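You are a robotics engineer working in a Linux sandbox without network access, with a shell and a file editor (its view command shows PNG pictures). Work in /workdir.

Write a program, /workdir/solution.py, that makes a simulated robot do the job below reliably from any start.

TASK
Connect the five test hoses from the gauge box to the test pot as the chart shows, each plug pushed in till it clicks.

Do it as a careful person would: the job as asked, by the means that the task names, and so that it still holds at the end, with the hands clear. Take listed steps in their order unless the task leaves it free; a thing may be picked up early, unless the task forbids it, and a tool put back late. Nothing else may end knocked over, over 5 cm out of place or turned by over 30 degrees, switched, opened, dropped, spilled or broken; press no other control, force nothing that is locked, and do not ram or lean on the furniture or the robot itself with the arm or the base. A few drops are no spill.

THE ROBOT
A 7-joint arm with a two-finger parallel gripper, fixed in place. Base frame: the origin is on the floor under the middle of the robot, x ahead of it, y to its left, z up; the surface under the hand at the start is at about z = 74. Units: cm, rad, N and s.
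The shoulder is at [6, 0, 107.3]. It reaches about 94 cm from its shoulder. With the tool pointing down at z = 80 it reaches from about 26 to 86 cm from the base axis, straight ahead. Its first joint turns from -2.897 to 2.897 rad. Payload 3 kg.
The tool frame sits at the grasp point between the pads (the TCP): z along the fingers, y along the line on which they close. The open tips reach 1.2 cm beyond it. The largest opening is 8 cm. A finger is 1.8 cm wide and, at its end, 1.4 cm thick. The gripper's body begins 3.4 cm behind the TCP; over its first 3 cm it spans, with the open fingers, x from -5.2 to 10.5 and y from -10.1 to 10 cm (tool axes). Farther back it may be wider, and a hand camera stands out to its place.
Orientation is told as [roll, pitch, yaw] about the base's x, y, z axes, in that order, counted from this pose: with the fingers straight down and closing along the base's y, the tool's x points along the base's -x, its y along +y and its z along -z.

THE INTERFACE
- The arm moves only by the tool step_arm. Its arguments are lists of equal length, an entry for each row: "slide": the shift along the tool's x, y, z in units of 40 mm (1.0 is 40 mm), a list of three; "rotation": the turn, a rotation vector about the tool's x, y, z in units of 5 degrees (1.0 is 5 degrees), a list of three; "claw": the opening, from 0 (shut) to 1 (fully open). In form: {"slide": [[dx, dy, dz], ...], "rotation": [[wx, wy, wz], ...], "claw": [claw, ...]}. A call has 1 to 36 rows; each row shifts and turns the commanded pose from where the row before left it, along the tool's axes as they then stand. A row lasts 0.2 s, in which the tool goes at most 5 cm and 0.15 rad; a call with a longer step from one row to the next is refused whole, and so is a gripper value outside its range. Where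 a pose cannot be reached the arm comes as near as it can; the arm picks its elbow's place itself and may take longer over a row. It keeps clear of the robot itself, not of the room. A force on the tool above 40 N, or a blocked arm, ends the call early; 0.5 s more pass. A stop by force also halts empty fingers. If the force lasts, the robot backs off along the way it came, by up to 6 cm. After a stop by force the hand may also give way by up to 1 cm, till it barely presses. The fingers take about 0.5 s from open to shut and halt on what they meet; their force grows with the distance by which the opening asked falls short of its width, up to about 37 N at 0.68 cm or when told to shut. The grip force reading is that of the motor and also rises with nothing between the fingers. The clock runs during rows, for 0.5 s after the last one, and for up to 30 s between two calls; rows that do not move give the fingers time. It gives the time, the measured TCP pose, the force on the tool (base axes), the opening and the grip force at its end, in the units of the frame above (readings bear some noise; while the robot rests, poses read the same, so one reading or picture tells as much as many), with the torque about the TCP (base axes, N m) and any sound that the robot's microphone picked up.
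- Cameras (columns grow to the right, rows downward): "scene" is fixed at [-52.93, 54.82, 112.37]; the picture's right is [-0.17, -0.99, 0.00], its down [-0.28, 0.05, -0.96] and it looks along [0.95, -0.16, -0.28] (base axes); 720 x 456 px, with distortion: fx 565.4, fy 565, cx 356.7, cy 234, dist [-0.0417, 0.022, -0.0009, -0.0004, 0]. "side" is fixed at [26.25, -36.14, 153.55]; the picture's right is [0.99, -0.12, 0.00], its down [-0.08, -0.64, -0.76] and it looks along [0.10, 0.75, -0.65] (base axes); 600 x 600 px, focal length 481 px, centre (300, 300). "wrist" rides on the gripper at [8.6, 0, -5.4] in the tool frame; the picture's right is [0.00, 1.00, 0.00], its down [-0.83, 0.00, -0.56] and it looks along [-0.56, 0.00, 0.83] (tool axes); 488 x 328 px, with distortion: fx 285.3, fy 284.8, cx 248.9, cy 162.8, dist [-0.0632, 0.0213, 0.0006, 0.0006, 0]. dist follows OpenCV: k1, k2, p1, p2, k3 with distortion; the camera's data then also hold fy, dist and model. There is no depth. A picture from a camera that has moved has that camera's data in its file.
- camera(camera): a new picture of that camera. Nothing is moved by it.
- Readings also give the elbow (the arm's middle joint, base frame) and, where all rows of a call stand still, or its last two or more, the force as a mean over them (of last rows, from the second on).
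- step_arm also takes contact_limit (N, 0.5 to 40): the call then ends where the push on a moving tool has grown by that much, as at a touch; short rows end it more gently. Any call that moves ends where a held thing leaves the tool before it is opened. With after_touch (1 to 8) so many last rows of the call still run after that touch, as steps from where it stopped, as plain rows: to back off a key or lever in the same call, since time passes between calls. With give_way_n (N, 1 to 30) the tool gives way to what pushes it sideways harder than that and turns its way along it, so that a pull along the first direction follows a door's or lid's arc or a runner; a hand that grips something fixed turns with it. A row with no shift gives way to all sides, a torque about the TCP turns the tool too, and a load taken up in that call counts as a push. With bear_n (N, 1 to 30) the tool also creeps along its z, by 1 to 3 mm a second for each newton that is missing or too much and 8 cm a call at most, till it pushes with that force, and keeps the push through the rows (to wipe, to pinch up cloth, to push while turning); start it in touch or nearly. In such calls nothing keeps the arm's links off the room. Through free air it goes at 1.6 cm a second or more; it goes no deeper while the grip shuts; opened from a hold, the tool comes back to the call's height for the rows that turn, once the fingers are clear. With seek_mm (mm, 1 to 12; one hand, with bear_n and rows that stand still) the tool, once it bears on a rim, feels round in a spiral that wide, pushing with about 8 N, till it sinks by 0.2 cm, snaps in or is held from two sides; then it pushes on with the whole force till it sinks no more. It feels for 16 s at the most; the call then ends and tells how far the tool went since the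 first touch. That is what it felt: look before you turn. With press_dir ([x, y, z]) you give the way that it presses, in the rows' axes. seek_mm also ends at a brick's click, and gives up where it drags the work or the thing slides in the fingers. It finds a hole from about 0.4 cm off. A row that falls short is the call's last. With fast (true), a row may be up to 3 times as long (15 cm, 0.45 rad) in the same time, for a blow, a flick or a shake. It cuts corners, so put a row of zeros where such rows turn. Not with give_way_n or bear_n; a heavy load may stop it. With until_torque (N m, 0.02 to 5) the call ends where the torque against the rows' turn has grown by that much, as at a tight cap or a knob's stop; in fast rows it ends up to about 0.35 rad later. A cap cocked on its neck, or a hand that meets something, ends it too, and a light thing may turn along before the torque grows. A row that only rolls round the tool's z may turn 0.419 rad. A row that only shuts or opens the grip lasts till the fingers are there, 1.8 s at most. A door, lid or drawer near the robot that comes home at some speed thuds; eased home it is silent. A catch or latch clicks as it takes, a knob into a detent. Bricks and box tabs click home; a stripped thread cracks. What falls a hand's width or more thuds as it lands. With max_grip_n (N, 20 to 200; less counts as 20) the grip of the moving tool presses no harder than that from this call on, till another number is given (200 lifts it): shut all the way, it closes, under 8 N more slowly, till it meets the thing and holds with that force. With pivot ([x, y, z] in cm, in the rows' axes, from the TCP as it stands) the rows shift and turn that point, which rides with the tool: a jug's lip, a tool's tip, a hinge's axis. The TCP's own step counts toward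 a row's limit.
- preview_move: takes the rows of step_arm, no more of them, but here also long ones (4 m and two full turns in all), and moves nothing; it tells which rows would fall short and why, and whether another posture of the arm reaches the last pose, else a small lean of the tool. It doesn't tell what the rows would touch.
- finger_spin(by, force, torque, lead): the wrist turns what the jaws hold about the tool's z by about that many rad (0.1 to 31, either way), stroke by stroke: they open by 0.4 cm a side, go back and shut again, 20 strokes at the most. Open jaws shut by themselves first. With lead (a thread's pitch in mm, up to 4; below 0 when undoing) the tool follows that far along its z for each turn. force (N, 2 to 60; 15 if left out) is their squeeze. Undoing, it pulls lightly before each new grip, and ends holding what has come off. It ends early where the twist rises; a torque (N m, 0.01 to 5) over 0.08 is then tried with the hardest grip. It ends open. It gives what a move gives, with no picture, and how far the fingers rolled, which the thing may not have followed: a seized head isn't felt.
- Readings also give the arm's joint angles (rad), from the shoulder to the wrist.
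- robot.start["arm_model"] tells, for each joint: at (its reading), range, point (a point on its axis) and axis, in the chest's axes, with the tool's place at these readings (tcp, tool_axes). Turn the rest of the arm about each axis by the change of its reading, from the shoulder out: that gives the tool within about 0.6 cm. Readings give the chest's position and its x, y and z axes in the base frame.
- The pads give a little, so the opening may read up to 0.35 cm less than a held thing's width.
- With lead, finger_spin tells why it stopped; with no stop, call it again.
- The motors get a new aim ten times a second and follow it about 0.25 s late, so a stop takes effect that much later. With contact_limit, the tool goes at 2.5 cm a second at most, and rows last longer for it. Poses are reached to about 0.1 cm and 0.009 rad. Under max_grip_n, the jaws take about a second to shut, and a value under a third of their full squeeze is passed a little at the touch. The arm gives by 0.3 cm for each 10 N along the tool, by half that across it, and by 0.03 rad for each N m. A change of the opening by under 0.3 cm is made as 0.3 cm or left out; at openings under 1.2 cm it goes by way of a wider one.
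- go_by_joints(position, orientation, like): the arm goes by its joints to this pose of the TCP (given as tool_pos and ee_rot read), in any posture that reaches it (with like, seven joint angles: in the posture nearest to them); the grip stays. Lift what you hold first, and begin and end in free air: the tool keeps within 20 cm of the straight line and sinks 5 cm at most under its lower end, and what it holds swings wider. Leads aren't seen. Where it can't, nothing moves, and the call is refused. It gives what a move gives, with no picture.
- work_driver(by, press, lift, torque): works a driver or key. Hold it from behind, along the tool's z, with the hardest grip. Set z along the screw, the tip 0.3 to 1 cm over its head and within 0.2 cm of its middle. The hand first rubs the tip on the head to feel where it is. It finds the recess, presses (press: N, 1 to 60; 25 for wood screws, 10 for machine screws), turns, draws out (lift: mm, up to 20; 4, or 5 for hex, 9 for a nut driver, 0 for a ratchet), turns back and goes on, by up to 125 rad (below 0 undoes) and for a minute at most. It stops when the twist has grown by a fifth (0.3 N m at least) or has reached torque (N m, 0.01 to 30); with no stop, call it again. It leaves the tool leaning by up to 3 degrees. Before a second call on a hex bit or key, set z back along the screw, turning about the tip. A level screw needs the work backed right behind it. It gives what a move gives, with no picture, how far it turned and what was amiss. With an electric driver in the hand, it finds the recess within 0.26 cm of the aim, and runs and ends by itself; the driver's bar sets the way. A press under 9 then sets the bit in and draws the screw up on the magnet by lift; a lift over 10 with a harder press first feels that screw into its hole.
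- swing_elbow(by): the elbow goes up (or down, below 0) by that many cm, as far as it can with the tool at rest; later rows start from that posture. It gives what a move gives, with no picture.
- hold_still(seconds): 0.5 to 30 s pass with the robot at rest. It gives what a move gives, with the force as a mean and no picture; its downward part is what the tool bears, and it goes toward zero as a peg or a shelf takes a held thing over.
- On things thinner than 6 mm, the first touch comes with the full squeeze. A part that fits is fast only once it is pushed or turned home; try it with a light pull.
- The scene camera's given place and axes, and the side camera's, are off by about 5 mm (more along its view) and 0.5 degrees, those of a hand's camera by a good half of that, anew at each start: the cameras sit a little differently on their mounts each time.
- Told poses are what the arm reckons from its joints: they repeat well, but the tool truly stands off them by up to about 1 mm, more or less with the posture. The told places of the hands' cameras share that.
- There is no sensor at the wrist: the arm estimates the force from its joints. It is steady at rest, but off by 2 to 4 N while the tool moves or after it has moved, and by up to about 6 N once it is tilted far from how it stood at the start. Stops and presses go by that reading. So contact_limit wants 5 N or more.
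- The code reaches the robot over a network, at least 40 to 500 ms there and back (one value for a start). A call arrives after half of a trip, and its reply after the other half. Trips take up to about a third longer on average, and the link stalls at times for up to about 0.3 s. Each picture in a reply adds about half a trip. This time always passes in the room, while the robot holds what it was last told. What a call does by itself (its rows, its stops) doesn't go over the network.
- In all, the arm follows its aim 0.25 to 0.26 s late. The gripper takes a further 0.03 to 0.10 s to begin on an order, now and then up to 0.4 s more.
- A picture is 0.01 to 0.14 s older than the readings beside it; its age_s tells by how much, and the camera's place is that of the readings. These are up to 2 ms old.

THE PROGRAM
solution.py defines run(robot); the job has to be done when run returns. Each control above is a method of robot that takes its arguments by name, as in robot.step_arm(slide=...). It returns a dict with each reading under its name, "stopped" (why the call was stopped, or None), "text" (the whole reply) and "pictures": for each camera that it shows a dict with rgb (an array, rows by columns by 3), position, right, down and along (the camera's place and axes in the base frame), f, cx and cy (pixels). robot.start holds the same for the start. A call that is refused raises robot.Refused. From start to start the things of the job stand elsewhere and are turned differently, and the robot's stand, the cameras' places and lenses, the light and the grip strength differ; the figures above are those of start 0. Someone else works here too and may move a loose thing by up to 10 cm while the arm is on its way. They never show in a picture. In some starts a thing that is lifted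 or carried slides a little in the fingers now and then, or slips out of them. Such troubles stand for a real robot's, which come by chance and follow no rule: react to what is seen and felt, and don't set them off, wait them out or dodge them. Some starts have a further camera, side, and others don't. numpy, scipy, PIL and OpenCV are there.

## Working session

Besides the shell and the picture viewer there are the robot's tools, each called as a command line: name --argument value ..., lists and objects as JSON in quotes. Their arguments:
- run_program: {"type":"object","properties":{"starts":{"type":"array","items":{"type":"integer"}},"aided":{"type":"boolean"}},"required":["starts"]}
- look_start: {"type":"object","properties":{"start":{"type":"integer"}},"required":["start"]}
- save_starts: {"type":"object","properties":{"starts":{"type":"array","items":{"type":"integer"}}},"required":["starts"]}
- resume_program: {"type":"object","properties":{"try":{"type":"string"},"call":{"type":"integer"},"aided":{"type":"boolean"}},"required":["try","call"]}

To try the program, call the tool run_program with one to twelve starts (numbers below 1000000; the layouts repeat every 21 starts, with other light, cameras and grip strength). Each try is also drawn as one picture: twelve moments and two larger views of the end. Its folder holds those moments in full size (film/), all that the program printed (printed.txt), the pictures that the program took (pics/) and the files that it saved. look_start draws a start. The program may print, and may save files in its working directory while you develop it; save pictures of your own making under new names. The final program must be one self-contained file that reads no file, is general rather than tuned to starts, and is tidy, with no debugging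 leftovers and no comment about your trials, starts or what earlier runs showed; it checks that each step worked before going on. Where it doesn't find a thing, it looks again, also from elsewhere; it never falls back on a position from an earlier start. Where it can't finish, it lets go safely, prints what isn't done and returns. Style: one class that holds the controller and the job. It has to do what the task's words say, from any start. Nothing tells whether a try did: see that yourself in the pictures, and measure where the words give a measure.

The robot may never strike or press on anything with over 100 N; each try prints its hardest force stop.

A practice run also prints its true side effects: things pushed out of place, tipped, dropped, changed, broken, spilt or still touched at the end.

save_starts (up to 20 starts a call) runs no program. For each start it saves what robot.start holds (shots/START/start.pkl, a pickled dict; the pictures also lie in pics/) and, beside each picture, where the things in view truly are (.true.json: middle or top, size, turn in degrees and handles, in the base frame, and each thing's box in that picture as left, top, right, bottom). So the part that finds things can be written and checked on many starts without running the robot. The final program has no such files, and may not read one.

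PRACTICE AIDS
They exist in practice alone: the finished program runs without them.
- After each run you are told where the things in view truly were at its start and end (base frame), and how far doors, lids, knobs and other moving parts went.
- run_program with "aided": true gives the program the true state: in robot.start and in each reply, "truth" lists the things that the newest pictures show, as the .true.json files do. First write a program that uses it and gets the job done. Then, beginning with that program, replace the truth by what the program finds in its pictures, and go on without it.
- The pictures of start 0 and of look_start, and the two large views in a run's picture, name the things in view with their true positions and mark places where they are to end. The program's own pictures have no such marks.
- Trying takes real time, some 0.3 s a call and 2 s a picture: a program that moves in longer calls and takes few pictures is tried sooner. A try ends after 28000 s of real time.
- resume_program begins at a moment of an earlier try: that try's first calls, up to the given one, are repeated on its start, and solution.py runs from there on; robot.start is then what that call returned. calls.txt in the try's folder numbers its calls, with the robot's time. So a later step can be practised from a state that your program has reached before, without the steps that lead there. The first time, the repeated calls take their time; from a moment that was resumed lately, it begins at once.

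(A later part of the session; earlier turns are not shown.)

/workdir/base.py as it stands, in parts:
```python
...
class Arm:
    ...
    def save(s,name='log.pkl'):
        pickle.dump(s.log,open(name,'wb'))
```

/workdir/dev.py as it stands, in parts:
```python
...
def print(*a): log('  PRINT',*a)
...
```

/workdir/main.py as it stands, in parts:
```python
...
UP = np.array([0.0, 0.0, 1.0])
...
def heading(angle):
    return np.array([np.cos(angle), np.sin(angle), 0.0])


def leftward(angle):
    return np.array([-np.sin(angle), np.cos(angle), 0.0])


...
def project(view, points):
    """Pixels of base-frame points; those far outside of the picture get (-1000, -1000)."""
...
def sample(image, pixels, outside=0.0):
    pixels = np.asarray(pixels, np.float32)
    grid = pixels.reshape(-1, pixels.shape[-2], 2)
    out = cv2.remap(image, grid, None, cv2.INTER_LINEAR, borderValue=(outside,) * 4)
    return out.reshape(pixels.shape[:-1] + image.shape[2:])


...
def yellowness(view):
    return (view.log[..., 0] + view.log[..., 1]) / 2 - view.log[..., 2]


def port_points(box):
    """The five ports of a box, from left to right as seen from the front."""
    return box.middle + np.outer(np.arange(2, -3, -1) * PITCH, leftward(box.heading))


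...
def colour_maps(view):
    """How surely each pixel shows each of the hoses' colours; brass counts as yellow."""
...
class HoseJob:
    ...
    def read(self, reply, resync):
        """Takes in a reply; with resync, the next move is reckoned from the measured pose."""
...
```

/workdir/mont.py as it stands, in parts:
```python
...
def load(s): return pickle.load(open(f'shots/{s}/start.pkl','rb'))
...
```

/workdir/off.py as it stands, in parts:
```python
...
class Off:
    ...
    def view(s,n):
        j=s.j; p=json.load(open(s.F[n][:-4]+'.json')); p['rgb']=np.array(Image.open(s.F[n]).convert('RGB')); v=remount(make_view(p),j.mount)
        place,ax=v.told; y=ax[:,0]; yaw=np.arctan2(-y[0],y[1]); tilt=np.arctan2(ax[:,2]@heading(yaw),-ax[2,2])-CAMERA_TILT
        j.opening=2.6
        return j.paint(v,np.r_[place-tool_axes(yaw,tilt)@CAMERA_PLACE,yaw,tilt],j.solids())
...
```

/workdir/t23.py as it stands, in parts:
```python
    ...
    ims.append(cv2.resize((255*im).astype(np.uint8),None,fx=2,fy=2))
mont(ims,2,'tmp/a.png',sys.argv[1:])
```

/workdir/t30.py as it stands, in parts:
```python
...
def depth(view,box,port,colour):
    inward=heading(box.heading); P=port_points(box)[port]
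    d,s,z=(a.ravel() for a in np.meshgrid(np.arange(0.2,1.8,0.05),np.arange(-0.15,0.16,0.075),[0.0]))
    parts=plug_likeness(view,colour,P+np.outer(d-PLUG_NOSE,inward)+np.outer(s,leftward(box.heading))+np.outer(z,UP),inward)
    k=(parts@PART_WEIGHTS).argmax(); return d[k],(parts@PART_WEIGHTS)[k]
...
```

```bash
cd /workdir && cat vis.py
```

```text
"""Connects the five test hoses from the gauge box to the test pot as the chart shows.

The wrist camera measures the ports and reads the chart. Then, plug by plug, the robot surveys the
table, takes a plug between its fingers, pushes it into its port until it clicks, and tries it with
a light pull. Lengths are in cm, angles in rad, forces in N; a pose is [x, y, z, yaw, tilt, roll].
"""
import collections
import contextlib
import functools
import itertools
from types import SimpleNamespace as Record

import cv2
import numpy as np
from scipy import ndimage
from scipy.optimize import least_squares, linear_sum_assignment
from scipy.spatial.transform import Rotation

UP = np.array([0.0, 0.0, 1.0])
TABLE = 74.0

# The robot
DOWN = np.diag([-1.0, 1.0, -1.0])
SHOULDER = np.array([6.0, 0.0, 107.3])
CAMERA_PLACE = np.array([8.6, 0.0, -5.4])
CAMERA_TILT = 0.594
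CARRY_HEIGHT = TABLE + 8.0
GRIP_OPENING = 2.6
BOX_VIEW = 11.0
ROUNDS = 50

# Turns of the hand (yaw, tilt) about the tip of a plug that sticks in its port
ROCKING = [(0, -0.04), (0, -0.08), (0, -0.12), (0, -0.16), (0, -0.06), (0, 0), (0, 0.05), (0, 0.1), (0, 0.14),
           (0, 0.04), (0, -0.1), (0, 0.1), (0, -0.12), (0, 0.12), (0, 0), (0.08, 0), (-0.08, 0), (0, -0.1), (0, 0.1),
           (0, 0)]

# The boxes; solids are opposite corners (inward, leftward, upward) from the foot of a face's middle
TOPS = {"gauge box": 7.65, "test pot": 7.0}
PORT_HEIGHT = 4.2
PITCH = 4.6
RING_RADII = (0.58, 0.95)
BLOCKS = {name: ((0, -12.5, 0), (12, 12.5, top)) for name, top in TOPS.items()}
TOWERS = {"gauge box": ((4, -11.6, 0), (11, 11.6, 13)), "test pot": ((2, -4.2, 0), (10, 4.2, 13))}

# The room kept clear for the chart and the bins behind the boxes, and the table's near edge
BACKGROUND = ((14, -90, 0), (60, 90, 40))
EDGE = -27.0

# The hoses; a hue is its middle and half width in degrees, and its least strength
HUES = {"red": (32, 22, 0.45), "yellow": (80, 24, 0.45), "green": (170, 32, 0.30), "blue": (250, 22, 0.38)}
LEAST_COLLAR = {"black": 0.3, "yellow": -1.0}
HOSE_WIDTH = 0.45
PLUG_WIDTH = 1.38
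PLUG_RADIUS = 0.75
PLUG_NOSE = 3.05
SEAT_DEPTH = 1.28

# A grid over a plug and its surroundings, and how much its body, collar and boot count
ALONG, ACROSS = (a.ravel() for a in np.meshgrid(np.arange(-3.075, 2.6, 0.15), np.arange(-1.275, 1.3, 0.15)))
BULGE = np.sqrt(np.maximum(PLUG_RADIUS ** 2 - ACROSS ** 2, 0))
PART_WEIGHTS = np.array([0.6, 0.25, 0.15])


def heading(angle):
    return np.array([np.cos(angle), np.sin(angle), 0.0])


def leftward(angle):
    return np.array([-np.sin(angle), np.cos(angle), 0.0])


def wrap(angle):
    return (angle + np.pi) % (2 * np.pi) - np.pi


def smooth_step(x, low, high):
    return np.clip((x - low) / (high - low), 0, 1)


# Pictures

def blur(image, sigma):
    return cv2.GaussianBlur(np.asarray(image, np.float32), (0, 0), sigma)


def make_view(picture):
    """A picture with its camera model and its white-balanced log colours."""
    log = np.log(blur(picture["rgb"], 0.6) + 6)
    light = log.mean(2)
    grey = (np.ptp(log, axis=2) < 0.25) & (light >= np.median(light))
    white = np.median(log[grey] if grey.any() else log.reshape(-1, 3), axis=0)
    axes = np.array([picture[k] for k in ("right", "down", "along")], float).T
    place = np.array(picture["position"], float)
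    fx, fy = picture["f"], picture.get("fy", picture["f"])
    return Record(log=(log - white).astype(np.float32), told=(place, axes), place=place, axes=axes,
                  matrix=np.array([[fx, 0, picture["cx"]], [0, fy, picture["cy"]], [0, 0, 1.0]]),
                  dist=np.array(picture.get("dist", np.zeros(5)), float))


def project(view, points):
    """Pixels of base-frame points; those far outside of the picture get (-1000, -1000)."""
    q = (np.asarray(points, float) - view.place) @ view.axes
    depth = np.maximum(q[..., 2], 1e-3)
    x, y = q[..., 0] / depth, q[..., 1] / depth
    k1, k2, p1, p2, k3 = view.dist
    r2 = np.minimum(x * x + y * y, 4.0)
    gain = 1 + r2 * (k1 + r2 * (k2 + r2 * k3))
    u = x * gain + 2 * p1 * x * y + p2 * (r2 + 2 * x * x)
    v = y * gain + 2 * p2 * x * y + p1 * (r2 + 2 * y * y)
    pixels = np.stack([u, v], -1) * np.diag(view.matrix)[:2] + view.matrix[:2, 2]
    return np.where((r2 < 4.0)[..., None], pixels, -1000.0)


def rays(view, pixels):
    flat = cv2.undistortPoints(np.array(pixels, float).reshape(-1, 1, 2), view.matrix, view.dist)[:, 0]
    out = np.c_[flat, np.ones(len(flat))] @ view.axes.T
    return out / np.linalg.norm(out, axis=1, keepdims=True)


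def on_plane(view, pixels, point, normal):
    out = rays(view, pixels)
    return view.place + out * ((point - view.place) @ normal / (out @ normal))[:, None]


def sample(image, pixels, outside=0.0):
    pixels = np.asarray(pixels, np.float32)
    grid = pixels.reshape(-1, pixels.shape[-2], 2)
    out = cv2.remap(image, grid, None, cv2.INTER_LINEAR, borderValue=(outside,) * 4)
    return out.reshape(pixels.shape[:-1] + image.shape[2:])


# Finding the boxes

def yellowness(view):
    return (view.log[..., 0] + view.log[..., 1]) / 2 - view.log[..., 2]


def port_points(box):
    """The five ports of a box, from left to right as seen from the front."""
    return box.middle + np.outer(np.arange(2, -3, -1) * PITCH, leftward(box.heading))


def find_port_rows(view):
    """Rows of five brass rings in one picture: the best one on blue and the best one on grey."""
    yellow = yellowness(view)
    red = view.log[..., 0] - view.log[..., 1]
    peaks = []
    for size in (2.0, 3.2, 5.0, 8.0):
        spots = blur(yellow, size) - blur(yellow, 2 * size)
        top = spots == ndimage.maximum_filter(spots, int(2 * size) + 3)
        top &= (spots > 0.012) & (blur(red, size) > blur(red, 2 * size))
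        peaks.append(np.argwhere(top)[:, ::-1])
    turn = np.linspace(0, 2 * np.pi, 12, endpoint=False)
    level = (TABLE + PORT_HEIGHT) * UP
    best = {}
    for pixels in (p for p in peaks if len(p) >= 2):
        points = on_plane(view, pixels, level, UP)
        points = points[(np.hypot(points[:, 0], points[:, 1]) < 110) & ((points - view.place) @ view.axes[:, 2] > 0)]
        gaps = np.linalg.norm(points[:, None] - points, axis=2)
        for i, j in zip(*np.nonzero(np.triu(np.abs(gaps / (4 * PITCH) - 1) < 0.12))):
            centres = points[i] + np.outer(np.linspace(0, 1, 5), points[j] - points[i])
            if np.sort(np.linalg.norm(centres[:, None] - points, axis=2).min(1))[-2] > 1.5:
                continue
            along = (points[j] - points[i]) / gaps[i, j]
            inward = np.cross(along, UP)
            inward *= np.sign(inward @ (centres[2] - view.place))
            circle = np.outer(np.cos(turn), along) + np.outer(np.sin(turn), UP)
            ring = project(view, centres[:, None] + 0.75 * circle)
            face = project(view, centres[:, None] + np.outer([-2.0, -1.6, 1.6, 2.0], along))
            hole = project(view, centres[:, None] + 0.1 * circle)
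            tint = sample(yellow, face)
            rim = np.percentile(sample(yellow, ring), 30, axis=1) - np.sort(tint, axis=1)[:, -2]
            dark = sample(view.log[..., 0], ring).mean(1) - sample(view.log[..., 0], hole).mean(1)
            score = np.sort(np.minimum(rim, 2 * dark + 0.1))[:2].mean()
            blue = np.median(tint, axis=1) < -0.15
            name = "gauge box" if blue.all() else "test pot"
            if score > 0.04 and blue.all() == blue.any() and (name not in best or score > best[name].score):
                angle = np.arctan2(inward[1], inward[0])
                best[name] = Record(middle=centres[2], heading=angle, top=TOPS[name], score=score)
    return best


def remount(view, mount):
    """Corrects the told place and axes of a wrist picture by the camera's mounting error."""
    place, axes = view.told
    view.place = place + axes @ mount[:3]
    view.axes = axes @ Rotation.from_rotvec(mount[3:]).as_matrix()
    return view


def face_patch(view, image, centre, angle, half_width, half_height, cell):
    """An upright, frontal cut-out of a box's face."""
    right = np.arange(-round(half_width / cell), round(half_width / cell) + 1) * cell
    down = np.arange(-round(half_height / cell), round(half_height / cell) + 1) * cell
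    points = centre - right[None, :, None] * leftward(angle) - down[:, None, None] * UP
    return sample(image, project(view, points))


def peak_offset(before, top, after):
    """Where a parabola through three neighbouring values peaks, from the middle one."""
    return 0.5 * (before - after) / min(before - 2 * top + after, -1e-9)


def measure_rings(view, box, search):
    """(port, pixel) of each brass ring that shows whole within search cm of where it is expected."""
    cell, half = 0.04, 1.2
    steps = np.arange(-round(half / cell), round(half / cell) + 1) * cell
    radius = np.hypot(steps[:, None], steps)
    pattern = blur((radius > RING_RADII[0]) & (radius < RING_RADII[1]), 3)
    found = []
    for port, point in enumerate(port_points(box)):
        patch = face_patch(view, yellowness(view), point, box.heading, half + search, half + search, cell)
        match = cv2.matchTemplate(patch, pattern, cv2.TM_CCOEFF_NORMED)
        row, col = np.unravel_index(match.argmax(), match.shape)
        if match[row, col] < 0.72 or min(row, col) == 0 or max(row, col) == len(match) - 1:
            continue
        right = (col + peak_offset(*match[row, col - 1:col + 2]) - len(match) // 2) * cell
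        down = (row + peak_offset(*match[row - 1:row + 2, col]) - len(match) // 2) * cell
        found.append((port, project(view, point - right * leftward(box.heading) - down * UP)))
    return found


def adjust_boxes(boxes, sightings):
    """Fits the boxes' poses and the wrist camera's mounting error to all rings seen.

    Returns the mounting error and the errors that remain, in pixels.
    """
    names = list(boxes)
    doubt = np.repeat([0.3, 0.006], 3)

    def errors(x):
        for k, name in enumerate(names):
            boxes[name].middle, boxes[name].heading = np.r_[x[7 + 3 * k:9 + 3 * k], x[6]], x[9 + 3 * k]
        out = [x[:6] / doubt, [(x[6] - TABLE - PORT_HEIGHT) / 0.1]]
        for view, name, rings in sightings:
            ports, pixels = zip(*rings)
            out.append((project(remount(view, x[:6]), port_points(boxes[name])[list(ports)]) - pixels).ravel())
        return np.concatenate(out)

    start = np.r_[np.zeros(6), TABLE + PORT_HEIGHT, np.ravel([[*boxes[n].middle[:2], boxes[n].heading] for n in names])]
    best = least_squares(errors, start, x_scale="jac").x
    return best[:6], errors(best)[7:]


def top_strip(view, box, turn=0.0, margin=0):
    """The row of signs on a box's top, seen from above at a pixel a millimetre, with a margin of so many pixels."""
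    inward, left = (np.arange(low - margin, high + margin) / 10 for low, high in ((4, 32), (-113, 113)))
    angle = box.heading + turn
    edge = box.middle + (box.top - PORT_HEIGHT) * UP
    points = edge + inward[:, None, None] * heading(angle) + left[:, None] * leftward(angle)
    strip = blur(sample(view.log[..., 0], project(view, points)), 1)
    return strip - cv2.blur(strip, (41, 1))


def follow_box(view, box):
    """Finds a box again by the signs on its top: how well they match, and its middle and heading."""
    def match(turn, margin=120):
        strip, own = top_strip(view, box, turn, margin), (box.signs ** 2).sum()
        ink = cv2.matchTemplate(strip ** 2, np.ones_like(box.signs), cv2.TM_CCORR)
        scores = cv2.matchTemplate(strip, box.signs, cv2.TM_CCORR) / np.sqrt(own * np.maximum(ink, own))
        inward, left = (np.array(np.unravel_index(scores.argmax(), scores.shape)) - margin) / 10
        angle = box.heading + turn
        middle = box.middle + inward * heading(angle) + left * leftward(angle)
        return Record(score=scores.max(), turn=turn, heading=angle, middle=middle)

    rough = max(map(match, np.linspace(-0.48, 0.48, 25)), key=lambda found: found.score)
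    return max(map(match, rough.turn + np.linspace(-0.024, 0.024, 13)), key=lambda found: found.score)


# Colours, labels and the chart

def colour_maps(view):
    """How surely each pixel shows each of the hoses' colours; brass counts as yellow."""
    red, green, blue = np.moveaxis(view.log, -1, 0)
    u, v = (red - green) / 2 ** 0.5, (red + green - 2 * blue) / 6 ** 0.5
    strength, hue = np.hypot(u, v), np.arctan2(v, u)
    maps = {}
    for name, (middle, width, least) in HUES.items():
        off = np.abs(np.degrees(wrap(hue - np.radians(middle))))
        maps[name] = smooth_step(strength, 0.6 * least, 1.4 * least) * smooth_step(-off, -width - 6, -width + 6)
    light = view.log.max(2)
    around = blur(cv2.morphologyEx(light, cv2.MORPH_CLOSE, np.ones((61, 61))), 5)
    limit = np.minimum(around - 0.55, -0.65)
    maps["black"] = smooth_step(limit - light, -0.15, 0.15) * smooth_step(-strength, -0.35, -0.2)
    return {name: image.astype(np.float32) for name, image in maps.items()}


def largest_blot(mask):
    labels, _ = ndimage.label(mask)
    return labels == 1 + np.bincount(labels.ravel(), minlength=2)[1:].argmax()


def glyph(ink):
    """The largest blot of a cut-out, scaled to a standard size, with zero mean and unit norm."""
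    low, high = np.percentile(ink, [30, 98])
    ink = smooth_step(ink, low, high + 1e-3)
    if ink.max() <= 0.5:
        return np.zeros(16 * 24)
    frame, = ndimage.find_objects(largest_blot(ink > 0.5).astype(int))
    out = blur(cv2.resize(ink[frame].astype(np.float32), (16, 24), interpolation=cv2.INTER_AREA), 1).ravel()
    out -= out.mean()
    return out / (np.linalg.norm(out) + 1e-9)


def port_labels(view, box):
    """The signs printed over the ports of a box."""
    out = []
    for point in port_points(box):
        patch = face_patch(view, view.log[..., 0], point + 2.0 * UP, box.heading, 1.3, 0.85, 0.04)
        out.append(glyph(np.abs(np.exp(patch) - np.median(np.exp(patch)))))
    return np.array(out)


def straight_bars(image):
    """The two ends of each long, straight, evenly wide blot."""
    labels, _ = ndimage.label(image > 0.5)
    for label in np.nonzero(np.bincount(labels.ravel())[1:] > 120)[0] + 1:
        pixels = np.argwhere(labels == label)[:, ::-1]
        spread, axes = np.linalg.eigh(np.cov(pixels.T))
        width, length = np.sqrt(12 * spread)
        if 8 * width < length < 40 * width and len(pixels) > 0.8 * width * length:
            along = (pixels - pixels.mean(0)) @ axes[:, 1]
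            yield pixels.mean(0) + np.outer([along.min(), along.max()], axes[:, 1])


def read_chart(view, angle, labels):
    """{colour: {box: port}} by matching the signs at the ends of the chart's bars to the port labels, or None."""
    grid = np.array([(end, row) for row in range(5) for end in range(2)], float)
    for bars in itertools.product(*(straight_bars(image) for image in view.maps.values())):
        bars = [sorted(ends, key=lambda end: -rays(view, end)[0] @ leftward(angle)) for ends in bars]
        order = np.argsort([-rays(view, ends)[:, 2].sum() for ends in bars])
        ends = np.array(bars)[order].reshape(-1, 2)
        warp, _ = cv2.findHomography(grid, ends)
        if warp is None or np.abs(cv2.perspectiveTransform(grid[None], warp)[0] - ends).max() > 4:
            continue
        chart = {list(view.maps)[k]: {} for k in order}
        for name, span in (("gauge box", (-0.22, -0.02)), ("test pot", (1.02, 1.22))):
            across, down = np.linspace(*span, 48), np.linspace(-0.6, 0.45, 48)
            cells = [np.dstack(np.meshgrid(across, row + down)) for row in range(5)]
            signs = [glyph(-np.exp(sample(view.log[..., 1], cv2.perspectiveTransform(cell, warp)))) for cell in cells]
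            likeness = np.array(signs) @ labels[name].T
            rows, ports = linear_sum_assignment(-likeness)
            if likeness[rows, ports].min() < 0.5 or (likeness.argmax(1) != ports).sum() > 1:
                return None
            for ends, port in zip(chart.values(), ports):
                ends[name] = int(port)
        return chart
    return None


# Finding plugs and hoses

def contrast(inside, outside):
    return inside / inside.sum() - outside / outside.sum()


@functools.lru_cache
def plug_pattern(colour):
    """Weights over a plug's surface and surroundings for its body, its brass collar and its black boot."""
    boot = (ALONG < -2.1) & (np.abs(ACROSS) < 0.45)
    body = (ALONG > -2.1) & (ALONG < 0.9) & (np.abs(ACROSS) < PLUG_RADIUS)
    collar = (ALONG > 0.9) & (ALONG < 1.8) & (np.abs(ACROSS) < PLUG_RADIUS)
    if colour == "yellow":
        body = body | collar
    return [(colour, contrast(body, ~(body | boot) & (ALONG > -2.7))),
            ("yellow", contrast(collar, ~(body | collar) & (ALONG > 0.3))),
            ("black", contrast(boot, ~(body | boot) & (ALONG < -1.5)))]


def plug_likeness(view, colour, centres, axes):
    """How well body, collar and boot show for plugs with these centres and directions, each up to 1."""
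    centres, axes = np.broadcast_arrays(np.atleast_2d(centres), np.atleast_2d(axes))
    side = np.cross(axes, view.place - centres)
    side /= np.linalg.norm(side, axis=1, keepdims=True)
    frames = np.stack([axes, side, np.cross(side, axes)], 1)
    pixels = project(view, centres[:, None] + np.c_[ALONG, ACROSS, BULGE] @ frames)
    return np.stack([sample(view.maps[name], pixels) @ weights for name, weights in plug_pattern(colour)], 1)


def fit_plug(views, colour, centre, angle, lift=True):
    """The plug near the given pose that fits the views best; with lift, its ends may be off the table."""
    def pose(x):
        slope = (x[:, 4] - x[:, 3]) / 3
        axes = np.c_[np.cos(x[:, 2] / 2), np.sin(x[:, 2] / 2), slope] / np.hypot(1, slope)[:, None]
        return np.c_[x[:, :2], TABLE + PLUG_RADIUS + (x[:, 3] + x[:, 4]) / 2], axes

    def likeness(x):
        return np.mean([plug_likeness(view, colour, *pose(x)) for view in views], axis=0)

    # The unknowns are x, y, twice the heading and the lifts of the two ends; a lift goes along the line of sight.
    moves = np.r_[np.eye(5), [[0, 0, 0, 1, 1]]]
    sight = np.mean([view.place for view in views], axis=0) - centre
    moves[3:, :2] = np.outer([0.5, 0.5, 1], sight[:2] / sight[2])
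    moves = moves[:6 if lift else 3]
    moves = np.r_[np.zeros((1, 5)), moves, -moves]
    height = centre[2] - TABLE - PLUG_RADIUS
    best, step = np.array([centre[0], centre[1], 2 * angle, height, height]), 0.4
    while step > 0.02:
        nearby = best + step * moves
        nearby[:, 3:] = np.maximum(nearby[:, 3:], 0)
        winner = (likeness(nearby) @ PART_WEIGHTS).argmax()
        best, step = nearby[winner], step if winner else step / 2
    (centre,), (axis,) = pose(best[None])
    parts = likeness(best[None])[0]
    return Record(colour=colour, centre=centre, axis=axis, heading=wrap(best[2] / 2),
                  parts=parts, score=parts @ PART_WEIGHTS)


def find_plugs(view, colour, strictness=1.0):
    """The plugs of one colour that lie in view; with less strictness, partly hidden ones too."""
    cell, level = 0.25, TABLE + PLUG_RADIUS
    steps = np.arange(-48, 48, cell)
    floor = np.dstack([*np.meshgrid(view.place[0] + steps, view.place[1] + steps), np.full((len(steps),) * 2, level)])
    thick = blur(sample(view.maps[colour], project(view, floor)), 0.5 / cell)
    turns, shifts = (a.ravel() for a in np.meshgrid(np.linspace(-np.pi, np.pi, 18, endpoint=False), [-0.4, 0.4, 1.2]))
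    axes = np.c_[np.cos(turns), np.sin(turns), 0 * turns]
    found = []
    for spot in floor[(thick > 0.55) & (thick < 0.995) & (thick == ndimage.maximum_filter(thick, 7))]:
        centres = spot + shifts[:, None] * axes
        parts = plug_likeness(view, colour, centres, axes)
        best = (parts @ PART_WEIGHTS).argmax()
        if parts[best, 0] > 0.25:
            fits = [fit_plug([view], colour, centres[best], turns[best] + flip, lift=False) for flip in (0, np.pi)]
            found.append(max(fits, key=lambda plug: plug.score))
    least = strictness * np.array([0.5, 0.45, LEAST_COLLAR.get(colour, 0.12)])
    return [plug for plug in found if np.all(np.r_[plug.score, plug.parts[:2]] > least)]


def hose_likeness(views, colour, points):
    """How surely the hose shows at these points on the table, in the view that shows it best."""
    return np.max([sample(view.maps[colour], project(view, points)) for view in views], axis=0)


def trace_hose(views, plug, angle, length=28):
    """Points a centimetre apart along the hose behind a plug with this heading, each with its own heading."""
    point = plug.centre - 3.3 * heading(angle)
    point[2] = TABLE + 0.5
    bends = np.linspace(-0.6, 0.6, 17)
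    trace = []
    while len(trace) < length:
        ways = np.array([heading(angle + bend) for bend in bends])
        for reach in (0.6, 2.8, 5.0):
            pieces = point - ways[:, None] * (reach + np.linspace(0, 2.2, 12))[:, None]
            seen = hose_likeness(views, plug.colour, pieces).mean(1)
            best = (blur(seen[None], 1)[0] - 0.1 * np.abs(bends)).argmax()
            if seen[best] >= 0.2:
                break
        else:
            break
        point, angle = point - ways[best], angle + bends[best]
        trace.append((point, angle))
    return trace


def flood_hose(shown, floor, start):
    """Points on a hose that shows on a grid of 0.25 cm, each with its heading and its distance from a start."""
    disc = cv2.getStructuringElement(cv2.MORPH_ELLIPSE, (9, 9))
    band = cv2.dilate(shown.astype(np.uint8), disc, iterations=2)
    reached = (np.linalg.norm((floor - start)[..., :2], axis=2) < 3).astype(np.uint8)
    distance = np.zeros(shown.shape)
    for step in range(3, 70):
        reached = cv2.dilate(reached, disc) & band
        distance[(reached > 0) & (distance == 0)] = step
    points, distances = floor[shown & (distance > 0)], distance[shown & (distance > 0)]
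    for point, far in zip(points[::8], distances[::8]):
        near = np.linalg.norm(points - point, axis=1) < 1.5
        middle = points[near].mean(0)
        onward = distances[near] @ (points[near] - middle)
        yield middle, np.arctan2(onward[1], onward[0]), far


def fit_hose(views, colour, point, angle):
    """The middle and heading of the piece of hose near a point, and how well it shows."""
    grid = np.meshgrid(np.arange(-2, 2.1, 0.15), np.linspace(-0.5, 0.5, 9), np.arange(0.3, 3, 0.4))
    shift, turn, lift = (a.ravel() for a in grid)
    middles = np.r_[point[:2], TABLE] + np.outer(shift, leftward(angle)) + np.outer(lift, UP)
    along = np.c_[np.cos(angle + turn), np.sin(angle + turn), 0 * turn]
    line = middles[:, None] + along[:, None] * np.linspace(-1.5, 1.5, 9)[:, None]
    side = np.cross(UP, along)[:, None]
    profile = ((-0.55, -0.5), (-0.12, 0.5), (0.12, 0.5), (0.55, -0.5))
    scores = np.min([sum(weight * hose_likeness([view], colour, line + offset * side).mean(1)
                         for offset, weight in profile) for view in views], axis=0)
    best = (scores - 0.03 * lift - 0.03 * np.abs(shift)).argmax()
    return middles[best], angle + turn[best], scores[best]


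def hide(view, corners):
    """Blanks a convex solid out of a view's colour maps."""
    points = np.concatenate([corners + share * (corners[:, None] - corners) for share in (0, 0.25, 0.5)])
    pixels = project(view, points.reshape(-1, 3))
    pixels = pixels[pixels[:, 0] > -999]
    if len(pixels) > 2:
        outline = cv2.convexHull(np.round(pixels).astype(np.int32))
        for image in view.maps.values():
            cv2.fillConvexPoly(image, outline, 0)
```

```bash
cd /workdir && cat dev.py && cp clean_025.py solution.py && echo restored
```

```text
import pickle, traceback, time
STD={'stopped','text','time_s','tool_pos','ee_rot','ft_force','moment','opening','grasp_force','joint angles','elbow',"joints allow a turn about the tool's z of",'chest position','chest axes','truth','pictures','mean force','stops so far','arm_model'}
T0=time.time()
TWIST=False; RESUME=[]; CAP=2300; RNG=np.random.default_rng()
LOG=open('log.txt','w')
import builtins
def log(*a): builtins.print(*a,file=LOG,flush=True)
def rnd(x,n=2): return np.round(np.array(x,float),n).tolist()
class Spy:
    def __init__(s,robot): s.r=robot; s.start=robot.start; s.Refused=robot.Refused; s.n=0; s.truth=robot.start.get('truth',[]); s.t=0; s.pics=0
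    def step_arm(s,**k):
        r=s.r.step_arm(**k); s.n+=1; s.t=r['time_s']; s.truth=r.get('truth',s.truth)
        o={a:b for a,b in k.items() if a not in('slide','rotation','claw','press_dir')}
        log(f"    #{s.n} t{r['time_s']} n{len(k['slide'])}",o or '',r['tool_pos'],'F',r['ft_force'],'op',r['opening'],'J',rnd(r['joint angles'],1),r['stopped'] or '',{a:b for a,b in r.items() if a not in STD} or '')
        return r
    def go_by_joints(s,**k):
        try: r=s.r.go_by_joints(**k)
        except Exception as e: log('  REFUSED',e); raise
        s.n+=1; s.t=r['time_s']; log(f"    #{s.n} t{r['time_s']} by joints",r['tool_pos'],'J',rnd(r['joint angles'],1),r['stopped'] or ''); return r
    def swing_elbow(s,**k):
        r=s.r.swing_elbow(**k); s.n+=1; log('    swing',rnd(r['joint angles'],1)); return r
    def camera(s,**k):
        r=s.r.camera(**k); s.n+=1; s.pics+=1; s.truth=r.get('truth',s.truth); log(f'    #{s.n} picture {s.pics}'); return r
def true_plug(job,colour,near):
    T=[t for t in job.robot.truth if t['name']==colour+' hose plug']
    return min(T,key=lambda t:np.linalg.norm(t['centre']-near)) if T else None
class Dev(HoseJob):
    def prepare(s):
        for blob in RESUME:
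            import base64,zlib
            S=pickle.loads(zlib.decompress(base64.b64decode(blob)))
            if np.linalg.norm(s.position-S['pos'])<0.5:
                s.boxes={k:Record(**{a:(np.array(b,np.float32 if a=='signs' else float) if isinstance(b,list) else b) for a,b in v.items()}) for k,v in S['boxes'].items()}
                s.mount=np.array(S['mount']); s.chart=S['chart']; s.seated=S['seated']; s.snagged=S['snagged']; s.opening=2.4; s.cap=s.robot.start['time_s']+S['more']; return
        super().prepare()
    def inspect(s,plug):
        plug,views=super().inspect(plug)
        t=true_plug(s,plug.colour,plug.centre); e=''
        if t:
            d=plug.centre-t['centre']; h=np.radians(t['yaw']+90)
            e=f"ERR {rnd([d@heading(h),d@leftward(h),d[2]],1)} yaw {np.degrees(wrap(plug.heading-h)):.0f} tilt {t['tilt']}"
        log(f"  PLUG {plug.colour} at {rnd(s.on_bench(plug.centre),0)} z{plug.centre[2]:.2f} h{np.degrees(wrap(plug.heading-s.bench.heading)):.0f} pitch {np.degrees(np.arcsin(plug.axis[2])):.0f} sc {plug.score:.2f}",e)
        return plug,views
    def take(s,grip):
        log(f"  TAKE at {rnd(s.on_bench(grip.pose[:3]),0)} z{grip.pose[2]:.1f} yaw {np.degrees(wrap(grip.pose[3]-s.bench.heading)):.0f} tilt {grip.pose[4]:.2f}{' roll' if grip.pose[5] else ''} op {grip.opening:.1f} cost {grip.cost:.1f}",f"lead {grip.lead:.2f} cl {grip.clutter:.2f}" if hasattr(grip,'lean') else f"{'BODY' if grip.width>1 else 'HOSE'} {grip.behind}")
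        super().take(grip)
    def carry(s,grip,name):
        if grip.colour in s.snagged: log('  WIDE')
        super().carry(grip,name); colour=grip.colour
        if not s.robot.truth: return
        s.picture(); t=true_plug(s,colour,s.position)
        if t:
            h=s.boxes[name].heading; goal=s.seat_pose(grip,name,-1.6)[:3]; d=t['centre']-(s.port(colour,name)+(-1.6-PLUG_NOSE)*heading(h))-(s.position-goal); e=s.position-goal
            log(f"  HELD {colour} off {rnd([d@heading(h),d@leftward(h),d[2]],1)} yaw {np.degrees(wrap(np.radians(t['yaw']+90)-h)):.0f} tilt {t['tilt']} drift {rnd([e@heading(h),e@leftward(h),e[2]],1)}")
    def free_place(s,colour,point,views):
        p=super().free_place(colour,point,views); log(f"{'    ' if point[2]>78 else '  '}TO {rnd(p,0)}"); return p
    def pick_up(s,grip,views):
        if TWIST and s.span(grip.colour)>28 and s.setbacks[grip.colour]<1:
            d=RNG.choice([-0.12,-0.08,0.08,0.12]); pose=grip.pose+np.r_[0,0,0,0,d,0]
            if in_reach(pose) and s.clearance([pose],grip.opening)>0.3: grip.pose=pose; log(f'  TWIST {d}')
        super().pick_up(grip,views)
        if np.linalg.norm(s.position-grip.pose[:3])>1: log('  BACKOUT')
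    def connect(s,plug,name,views):
        if not name: log('  ASIDE')
        return super().connect(plug,name,views)
    def let_go(s):
        n=s.robot.n; super().let_go()
        if s.robot.n-n>2: log(f'  HOOKED {s.robot.n-n}x')
    def creep(s,goal):
        p=s.pose.copy(); super().creep(goal)
        if np.linalg.norm(goal[:2]-p[:2])>1: log(f"  SLIDE {np.linalg.norm(s.pose[:2]-p[:2]):.0f} of {np.linalg.norm(goal[:2]-p[:2]):.0f}")
    def hose_grips(s,plug,views):
        log(f"  PULL {plug.colour} plug {rnd(s.on_bench(plug.centre),0)} h{np.degrees(wrap(plug.heading-s.bench.heading)):.0f}")
        return super().hose_grips(plug,views)
    def haul_in(s,rough):
        log(f"  HAUL {rough.colour} slack {rough.slack} behind {rough.behind}"); return super().haul_in(rough)
    def hoist(s,grip,left,radius):
        log(f"  HOIST {left:.0f} r{radius:.0f}"); super().hoist(grip,left,radius)
    def drag(s,grip,goal,turn):
        log(f"    DRAG to {rnd(s.on_bench(goal),0)}"); n=len(s.misses); super().drag(grip,goal,turn)
        if len(s.misses)>n: log('  STUCK')
    def check_box(s,name):
        global follow_box
        f=follow_box; hist=[]; n=len(s.seated)
        def spy(view,box):
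            r=f(view,box); hist.append(f"{r.score:.2f}/{np.abs(port_points(r)-port_points(box)).max():.2f} free {[p for p,_ in measure_rings(view,box,0.4)]}"); return r
        follow_box=spy
        try: ok=super().check_box(name); return ok
        finally: follow_box=f; log('   BOX' if len(hist)==1 and n==len(s.seated) else '  BOXCHANGE',name,*hist,'seated',sorted(s.chart[c][b] for c,b in s.seated if b==name),'pic',s.robot.pics)
    def survey(s):
        log(f'WORK t{s.robot.t} real {time.time()-T0:.0f} cpu {time.process_time():.0f} pic {s.robot.pics}')
        if s.robot.t>CAP or s.robot.t>getattr(s,'cap',9999): raise KeyError('dev time cap')
        v=super().survey(); p=s.loose
        log(f"   SURVEY views {len(v)}",' '.join(f"{q.colour[:3]}({s.on_bench(q.centre)[0]:.0f},{s.on_bench(q.centre)[1]:.0f},{np.degrees(wrap(q.heading-s.bench.heading)):.0f})" for q in sorted(p,key=lambda q:-s.on_bench(q.centre)[1])))
        return v
    def push_home(s,grip,name):
        colour=grip.colour; f=heading(s.boxes[name].heading); m=s.seat_pose(grip,name,0); F=s.force; hist=[]; mv=s.move
        def move(*a,**k):
            r=mv(*a,**k); hist.append(f"{'S' if 'seek_mm' in k else ''}{(s.position-m[:3])@f:.2f}/{(F-s.force)@f:.0f}{'r%.0f'%np.degrees(s.pose[4]-m[4]) if abs(s.pose[4]-m[4])>0.025 else ''}{'*' if 'heard' in s.reply else ''}"); return r
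        s.move=move
        try: super().push_home(grip,name)
        finally: del s.move; d=s.position-m[:3]; log('  PUSH',colour,name,' '.join(hist),'side/up',rnd([d@leftward(s.boxes[name].heading),d[2]]))
real=builtins.print
def print(*a): log('  PRINT',*a)
def run(robot):
    j=Dev(Spy(robot))
    try: j.run()
    except Exception: log(traceback.format_exc()); real(traceback.format_exc()[-300:])
    log('END',len(j.seated),'t',j.robot.t,dict(j.setbacks))
    real('seated',len(j.seated),'t',j.robot.t)
    pickle.dump(dict(boxes=j.boxes,mount=j.mount,bench=j.bench,chart=j.chart,seated=j.seated),open('state.pkl','wb'))
restored
```

```bash
cd /workdir && python - <<'E'
import pickle,numpy as np
R=pickle.load(open('tmp/depths.pkl','rb'))
print(len(R))
for r in R:
    if (r[2]=='yellow' and r[4]<1.2) or r[4]<0.9: print(r[:4],round(r[4],2),round(r[5],2))
E
ls runs | tail -30; ls runs/026_start422; tail -30 runs/026_start422/printed.txt | cut -c1-200
```

```text
693
('019_start212', 'test pot', 'black', 367) 0.9 0.75
('019_start229', 'gauge box', 'black', 235) 0.65 0.77
('020_start296', 'gauge box', 'yellow', 207) 0.35 0.71
('020_start296', 'test pot', 'red', 221) 0.9 0.82
('020_start296', 'test pot', 'yellow', 221) 0.95 0.77
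('020_start296', 'test pot', 'black', 221) 0.9 0.83
('024_start340', 'test pot', 'green', 94) 0.9 0.83
('026_start400', 'test pot', 'green', 90) 0.9 0.82
('026_start422', 'gauge box', 'yellow', 185) 0.4 0.74
('026_start443', 'gauge box', 'yellow', 78) 0.2 0.47
024_start345
024_start346
024_start348
024_start349
024_start351
024_start355
024_start357
024_start380
025_start400
025_start401
025_start402
025_start403
025_start404
025_start405
025_start406
025_start407
025_start408
025_start409
025_start410
025_start411
026_start400
026_start420
026_start422
026_start424
026_start426
026_start429
026_start430
026_start437
026_start439
026_start443
calls.txt
film
film.png
log.txt
pics
printed.txt
solution.py
state.pkl
seated 10 t 1509.1
```

```bash
cd /workdir && cat > t31.py <<'E'
from t30 import *
L=[('019_start229','gauge box',235),('020_start296','gauge box',207),('020_start296','test pot',221),('026_start422','gauge box',185),('026_start443','gauge box',78),('026_start420','gauge box',None)]
R=pickle.load(open('tmp/depths.pkl','rb'))
ims=[]
for run,name,n in L:
    o=Off(run)
    if n is None: n=[r[3] for r in R if r[:2]==(run,name)][0]
    im=np.array(Image.open(o.F[n-1 if False else n]).convert('RGB'))
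    v=o.view(n); P=project(v,port_points(o.j.boxes[name]))
    y=int(P[:,1].mean())
    c=im[max(y-45,0):y+95]
    c=cv2.resize(c,None,fx=2,fy=2,interpolation=cv2.INTER_CUBIC); cv2.putText(c,run+' '+name,(5,20),0,0.7,(255,0,0),2); ims.append(c)
h=min(i.shape[0] for i in ims)
ims=[i[:h] for i in ims]
Image.fromarray(np.vstack([np.hstack(ims[k:k+2]) for k in (0,2,4)])).save('tmp/a.png')
E
python t31.py
```

```text
(no output)
```

View /workdir/tmp/a.png

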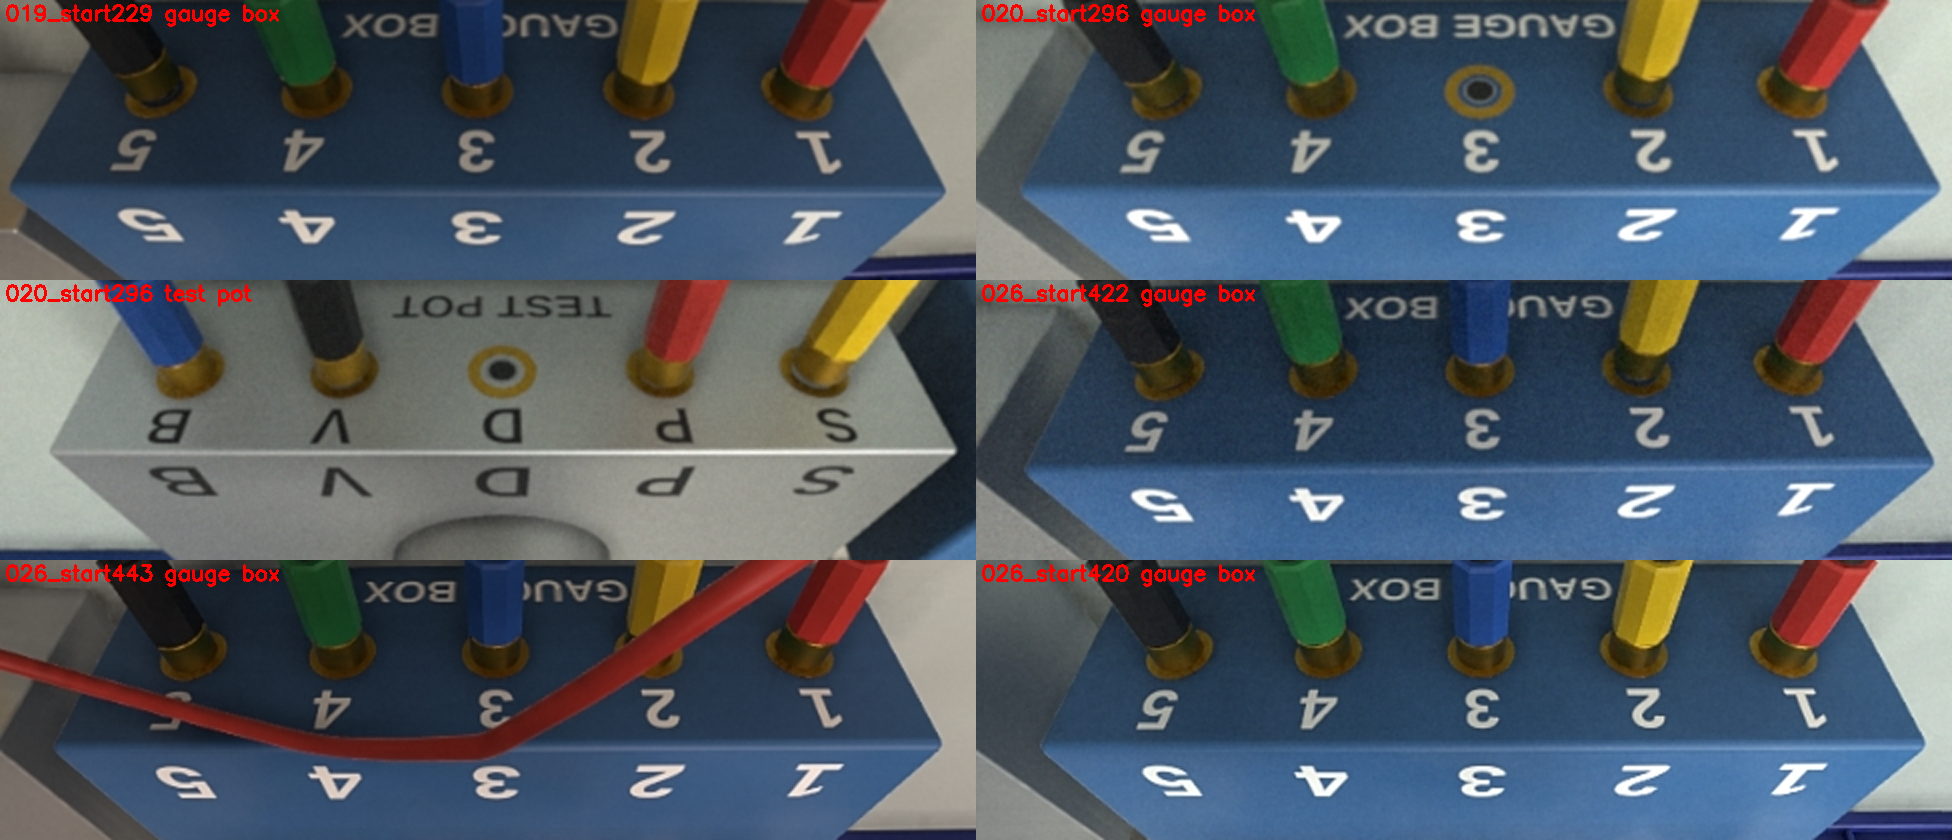

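```bash
cd /workdir && cat > t32.py <<'E'
from t30 import *
from multiprocessing import Pool
def gap(view,box,port):
    P=port_points(box)[port]; inward=heading(box.heading); left=leftward(box.heading)
    a=np.arctan2((view.place-P)@UP,(view.place-P)@left)+np.linspace(-0.5,0.5,7)
    rim=np.outer(np.cos(a),left)+np.outer(np.sin(a),UP)
    r=np.arange(0.1,1.45,0.05)
    return sample(yellowness(view),project(view,P+r[:,None,None]*rim)).mean(1)
def scan2(run):
    o=Off(run); j=o.j; txt=open(o.d+'/log.txt').read(); out=[]
    for name in j.boxes:
        M=list(re.finditer(r'BOX\w* '+name+r'.*seated (\[.*\]) pic (\d+)',txt))
        for m in M[-3:]:
            v=o.view(int(m[2])); v.maps=colour_maps(v)
            for c in j.chart:
                if j.chart[c][name] in eval(m[1]): out.append((run,name,c,int(m[2]),*depth(v,j.boxes[name],j.chart[c][name],c),gap(v,j.boxes[name],j.chart[c][name])))
    return out
if __name__=='__main__':
    with Pool(os.cpu_count()) as p: R=sum(p.map(scan2,[d[5:] for d in sorted(glob.glob('runs/019_*')+glob.glob('runs/02[01346]_*'))]),[])
    pickle.dump(R,open('tmp/depths2.pkl','wb')); print(len(R))
E
nproc; time python t32.py; python - <<'E'
import pickle,numpy as np,cv2
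R=pickle.load(open('/workdir/tmp/depths2.pkl','rb'))
im=np.full((700,1400,3),255,np.uint8)
for r in R:
    k=r[1]=='test pot'; p=r[6]; bad=(r[2]=='yellow' and r[4]<1.2) or r[4]<0.8
    if not bad: cv2.polylines(im,[np.c_[k*700+np.arange(len(p))*25,400-p*200].astype(np.int32)],False,(170,170,170))
for r in R:
    k=r[1]=='test pot'; p=r[6]; bad=(r[2]=='yellow' and r[4]<1.2) or r[4]<0.8
    if bad: cv2.polylines(im,[np.c_[k*700+np.arange(len(p))*25,400-p*200].astype(np.int32)],False,(0,0,255) if r[5]>0.6 else (255,0,0)); print(r[:4],round(r[4],2),round(r[5],2))
cv2.imwrite('/workdir/tmp/a.png',im)
E
```

```text
2
1742
('019_start214', 'test pot', 'yellow', 90) 1.0 0.76
('019_start229', 'gauge box', 'black', 168) 0.7 0.75
('019_start229', 'gauge box', 'black', 221) 0.6 0.77
('019_start229', 'gauge box', 'black', 235) 0.65 0.77
('020_start296', 'gauge box', 'yellow', 195) 0.7 0.67
('020_start296', 'gauge box', 'yellow', 201) 0.75 0.69
('020_start296', 'gauge box', 'yellow', 207) 0.35 0.71
('020_start296', 'test pot', 'yellow', 189) 0.95 0.77
('020_start296', 'test pot', 'yellow', 213) 0.95 0.77
('020_start296', 'test pot', 'yellow', 221) 0.95 0.77
('026_start422', 'gauge box', 'yellow', 156) 0.4 0.74
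('026_start422', 'gauge box', 'yellow', 182) 0.3 0.73
('026_start422', 'gauge box', 'yellow', 185) 0.4 0.74
('026_start443', 'gauge box', 'yellow', 78) 0.2 0.47
real	0m44.211s
user	1m18.118s
sys	0m1.536s
```

View /workdir/tmp/a.png

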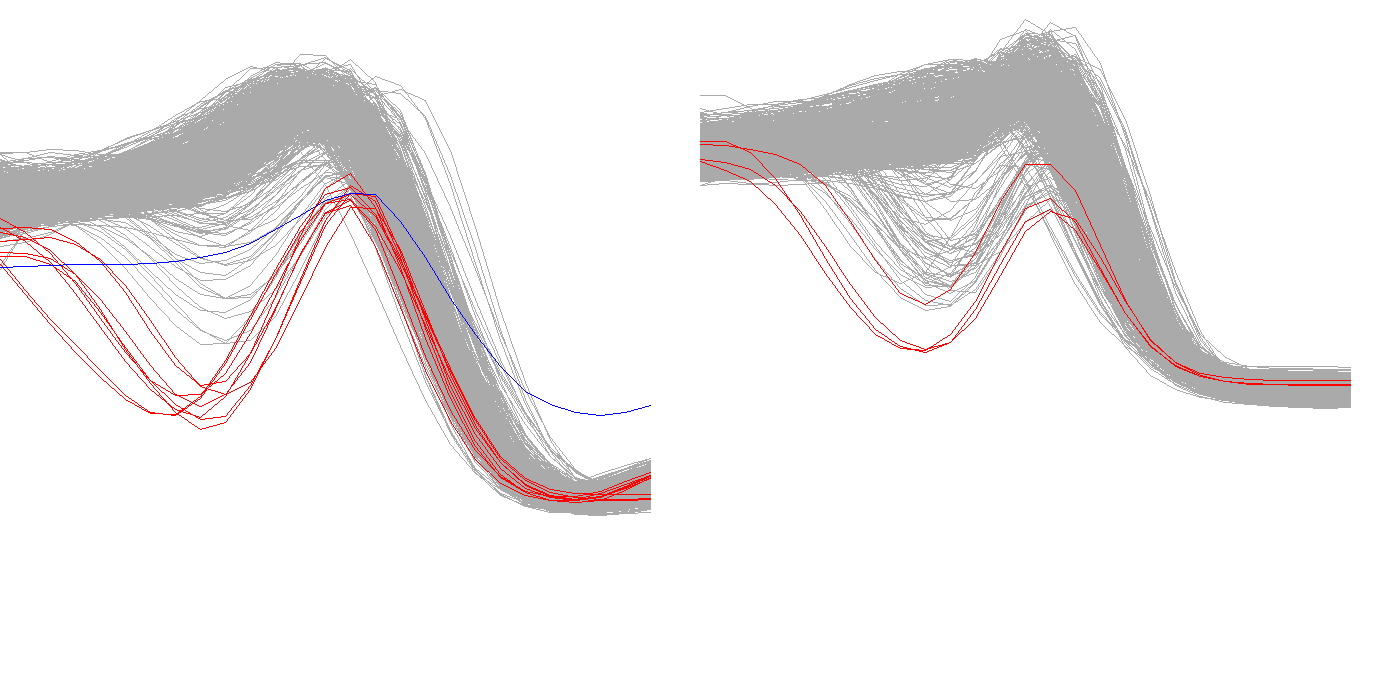

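```bash
cd /workdir && python - <<'E'
import pickle,numpy as np,collections
R=pickle.load(open('/workdir/tmp/depths2.pkl','rb'))
D=collections.defaultdict(list)
def dip(p):
    up=np.maximum.accumulate(p); dn=np.maximum.accumulate(p[::-1])[::-1]
    return (np.minimum(up,dn)-p)[:16].max()/(p.max()-p[-6:].min())
A=np.array([dip(r[6]) for r in R]); print(np.histogram(A,np.arange(0,0.9,0.05))[0])
for r,a in zip(R,A): D[r[:3]].append((r[3],round(a,2),round(r[4],2)))
for k,v in D.items():
    if max(a for _,a,_ in v)>0.12: print(*k,' '.join(f'{p}:{a:.2f}/{d:.2f}' for p,a,d in v))
E
```

```text
[1544  106   18    5    9    8    4    6    5    8   12   11    5    1
    0    0    0]
019_start212 test pot black 342:0.37/0.90 356:0.52/0.90 367:0.48/0.90
019_start212 gauge box black 338:0.08/1.05 357:0.07/1.00 368:0.13/1.30
019_start214 test pot yellow 84:0.56/1.50 90:0.59/1.00 100:0.63/1.55
019_start227 gauge box black 87:0.26/1.00 93:0.25/1.05 96:0.34/1.05
019_start227 test pot yellow 63:0.20/1.45 81:0.38/1.45 97:0.44/1.45
019_start229 gauge box black 168:0.58/0.70 221:0.52/0.60 235:0.49/0.65
019_start252 test pot yellow 105:0.43/1.45 111:0.45/1.50 121:0.47/1.50
020_start256 test pot yellow 103:0.27/1.45 109:0.28/1.45 119:0.28/1.45
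020_start257 test pot red 72:0.14/0.95 78:0.18/0.95 88:0.19/0.95
020_start258 test pot yellow 83:0.62/1.50 118:0.56/1.45 122:0.59/1.45
020_start271 gauge box black 124:0.42/0.90 130:0.39/0.95 139:0.39/1.00
020_start275 test pot yellow 55:0.00/1.45 61:0.00/1.45 83:0.20/1.45
020_start296 gauge box yellow 195:0.53/0.70 201:0.54/0.75 207:0.52/0.35
020_start296 gauge box green 195:0.17/0.90 201:0.14/1.00 207:0.06/0.95
020_start296 gauge box black 195:0.21/0.95 201:0.35/1.05 207:0.34/1.00
020_start296 test pot red 189:0.32/0.95 213:0.50/0.90 221:0.42/0.90
020_start296 test pot yellow 189:0.68/0.95 213:0.61/0.95 221:0.59/0.95
020_start296 test pot black 189:0.05/0.95 213:0.47/0.85 221:0.47/0.90
021_start298 test pot yellow 84:0.57/1.45 90:0.57/1.55 99:0.52/1.55
021_start302 test pot yellow 86:0.28/1.40 92:0.24/1.45 101:0.28/1.45
021_start309 test pot yellow 49:0.00/1.50 73:0.06/1.40 77:0.15/1.40
021_start311 test pot yellow 57:0.50/1.40 74:0.53/1.45 86:0.52/1.45
023_start322 gauge box black 86:0.05/1.35 105:0.13/1.35 109:0.07/1.35
023_start332 test pot yellow 69:0.13/1.45 77:0.15/1.50 86:0.24/1.55
023_start332 gauge box black 55:0.00/1.20 83:0.21/1.00 87:0.22/1.05
023_start333 test pot yellow 81:0.04/1.40 87:0.10/1.45 97:0.14/1.50
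023_start335 test pot yellow 66:0.60/1.40 72:0.60/1.45 82:0.59/1.45
024_start340 test pot yellow 78:0.51/1.55 84:0.51/1.45 94:0.49/1.45
024_start344 test pot yellow 86:0.28/1.40 92:0.28/1.40 102:0.34/1.40
026_start422 gauge box yellow 156:0.53/0.40 182:0.62/0.30 185:0.58/0.40
026_start422 gauge box black 156:0.24/1.05 182:0.11/1.35 185:0.08/1.35
026_start437 test pot yellow 79:0.23/1.45 99:0.36/1.45 103:0.44/1.50
```

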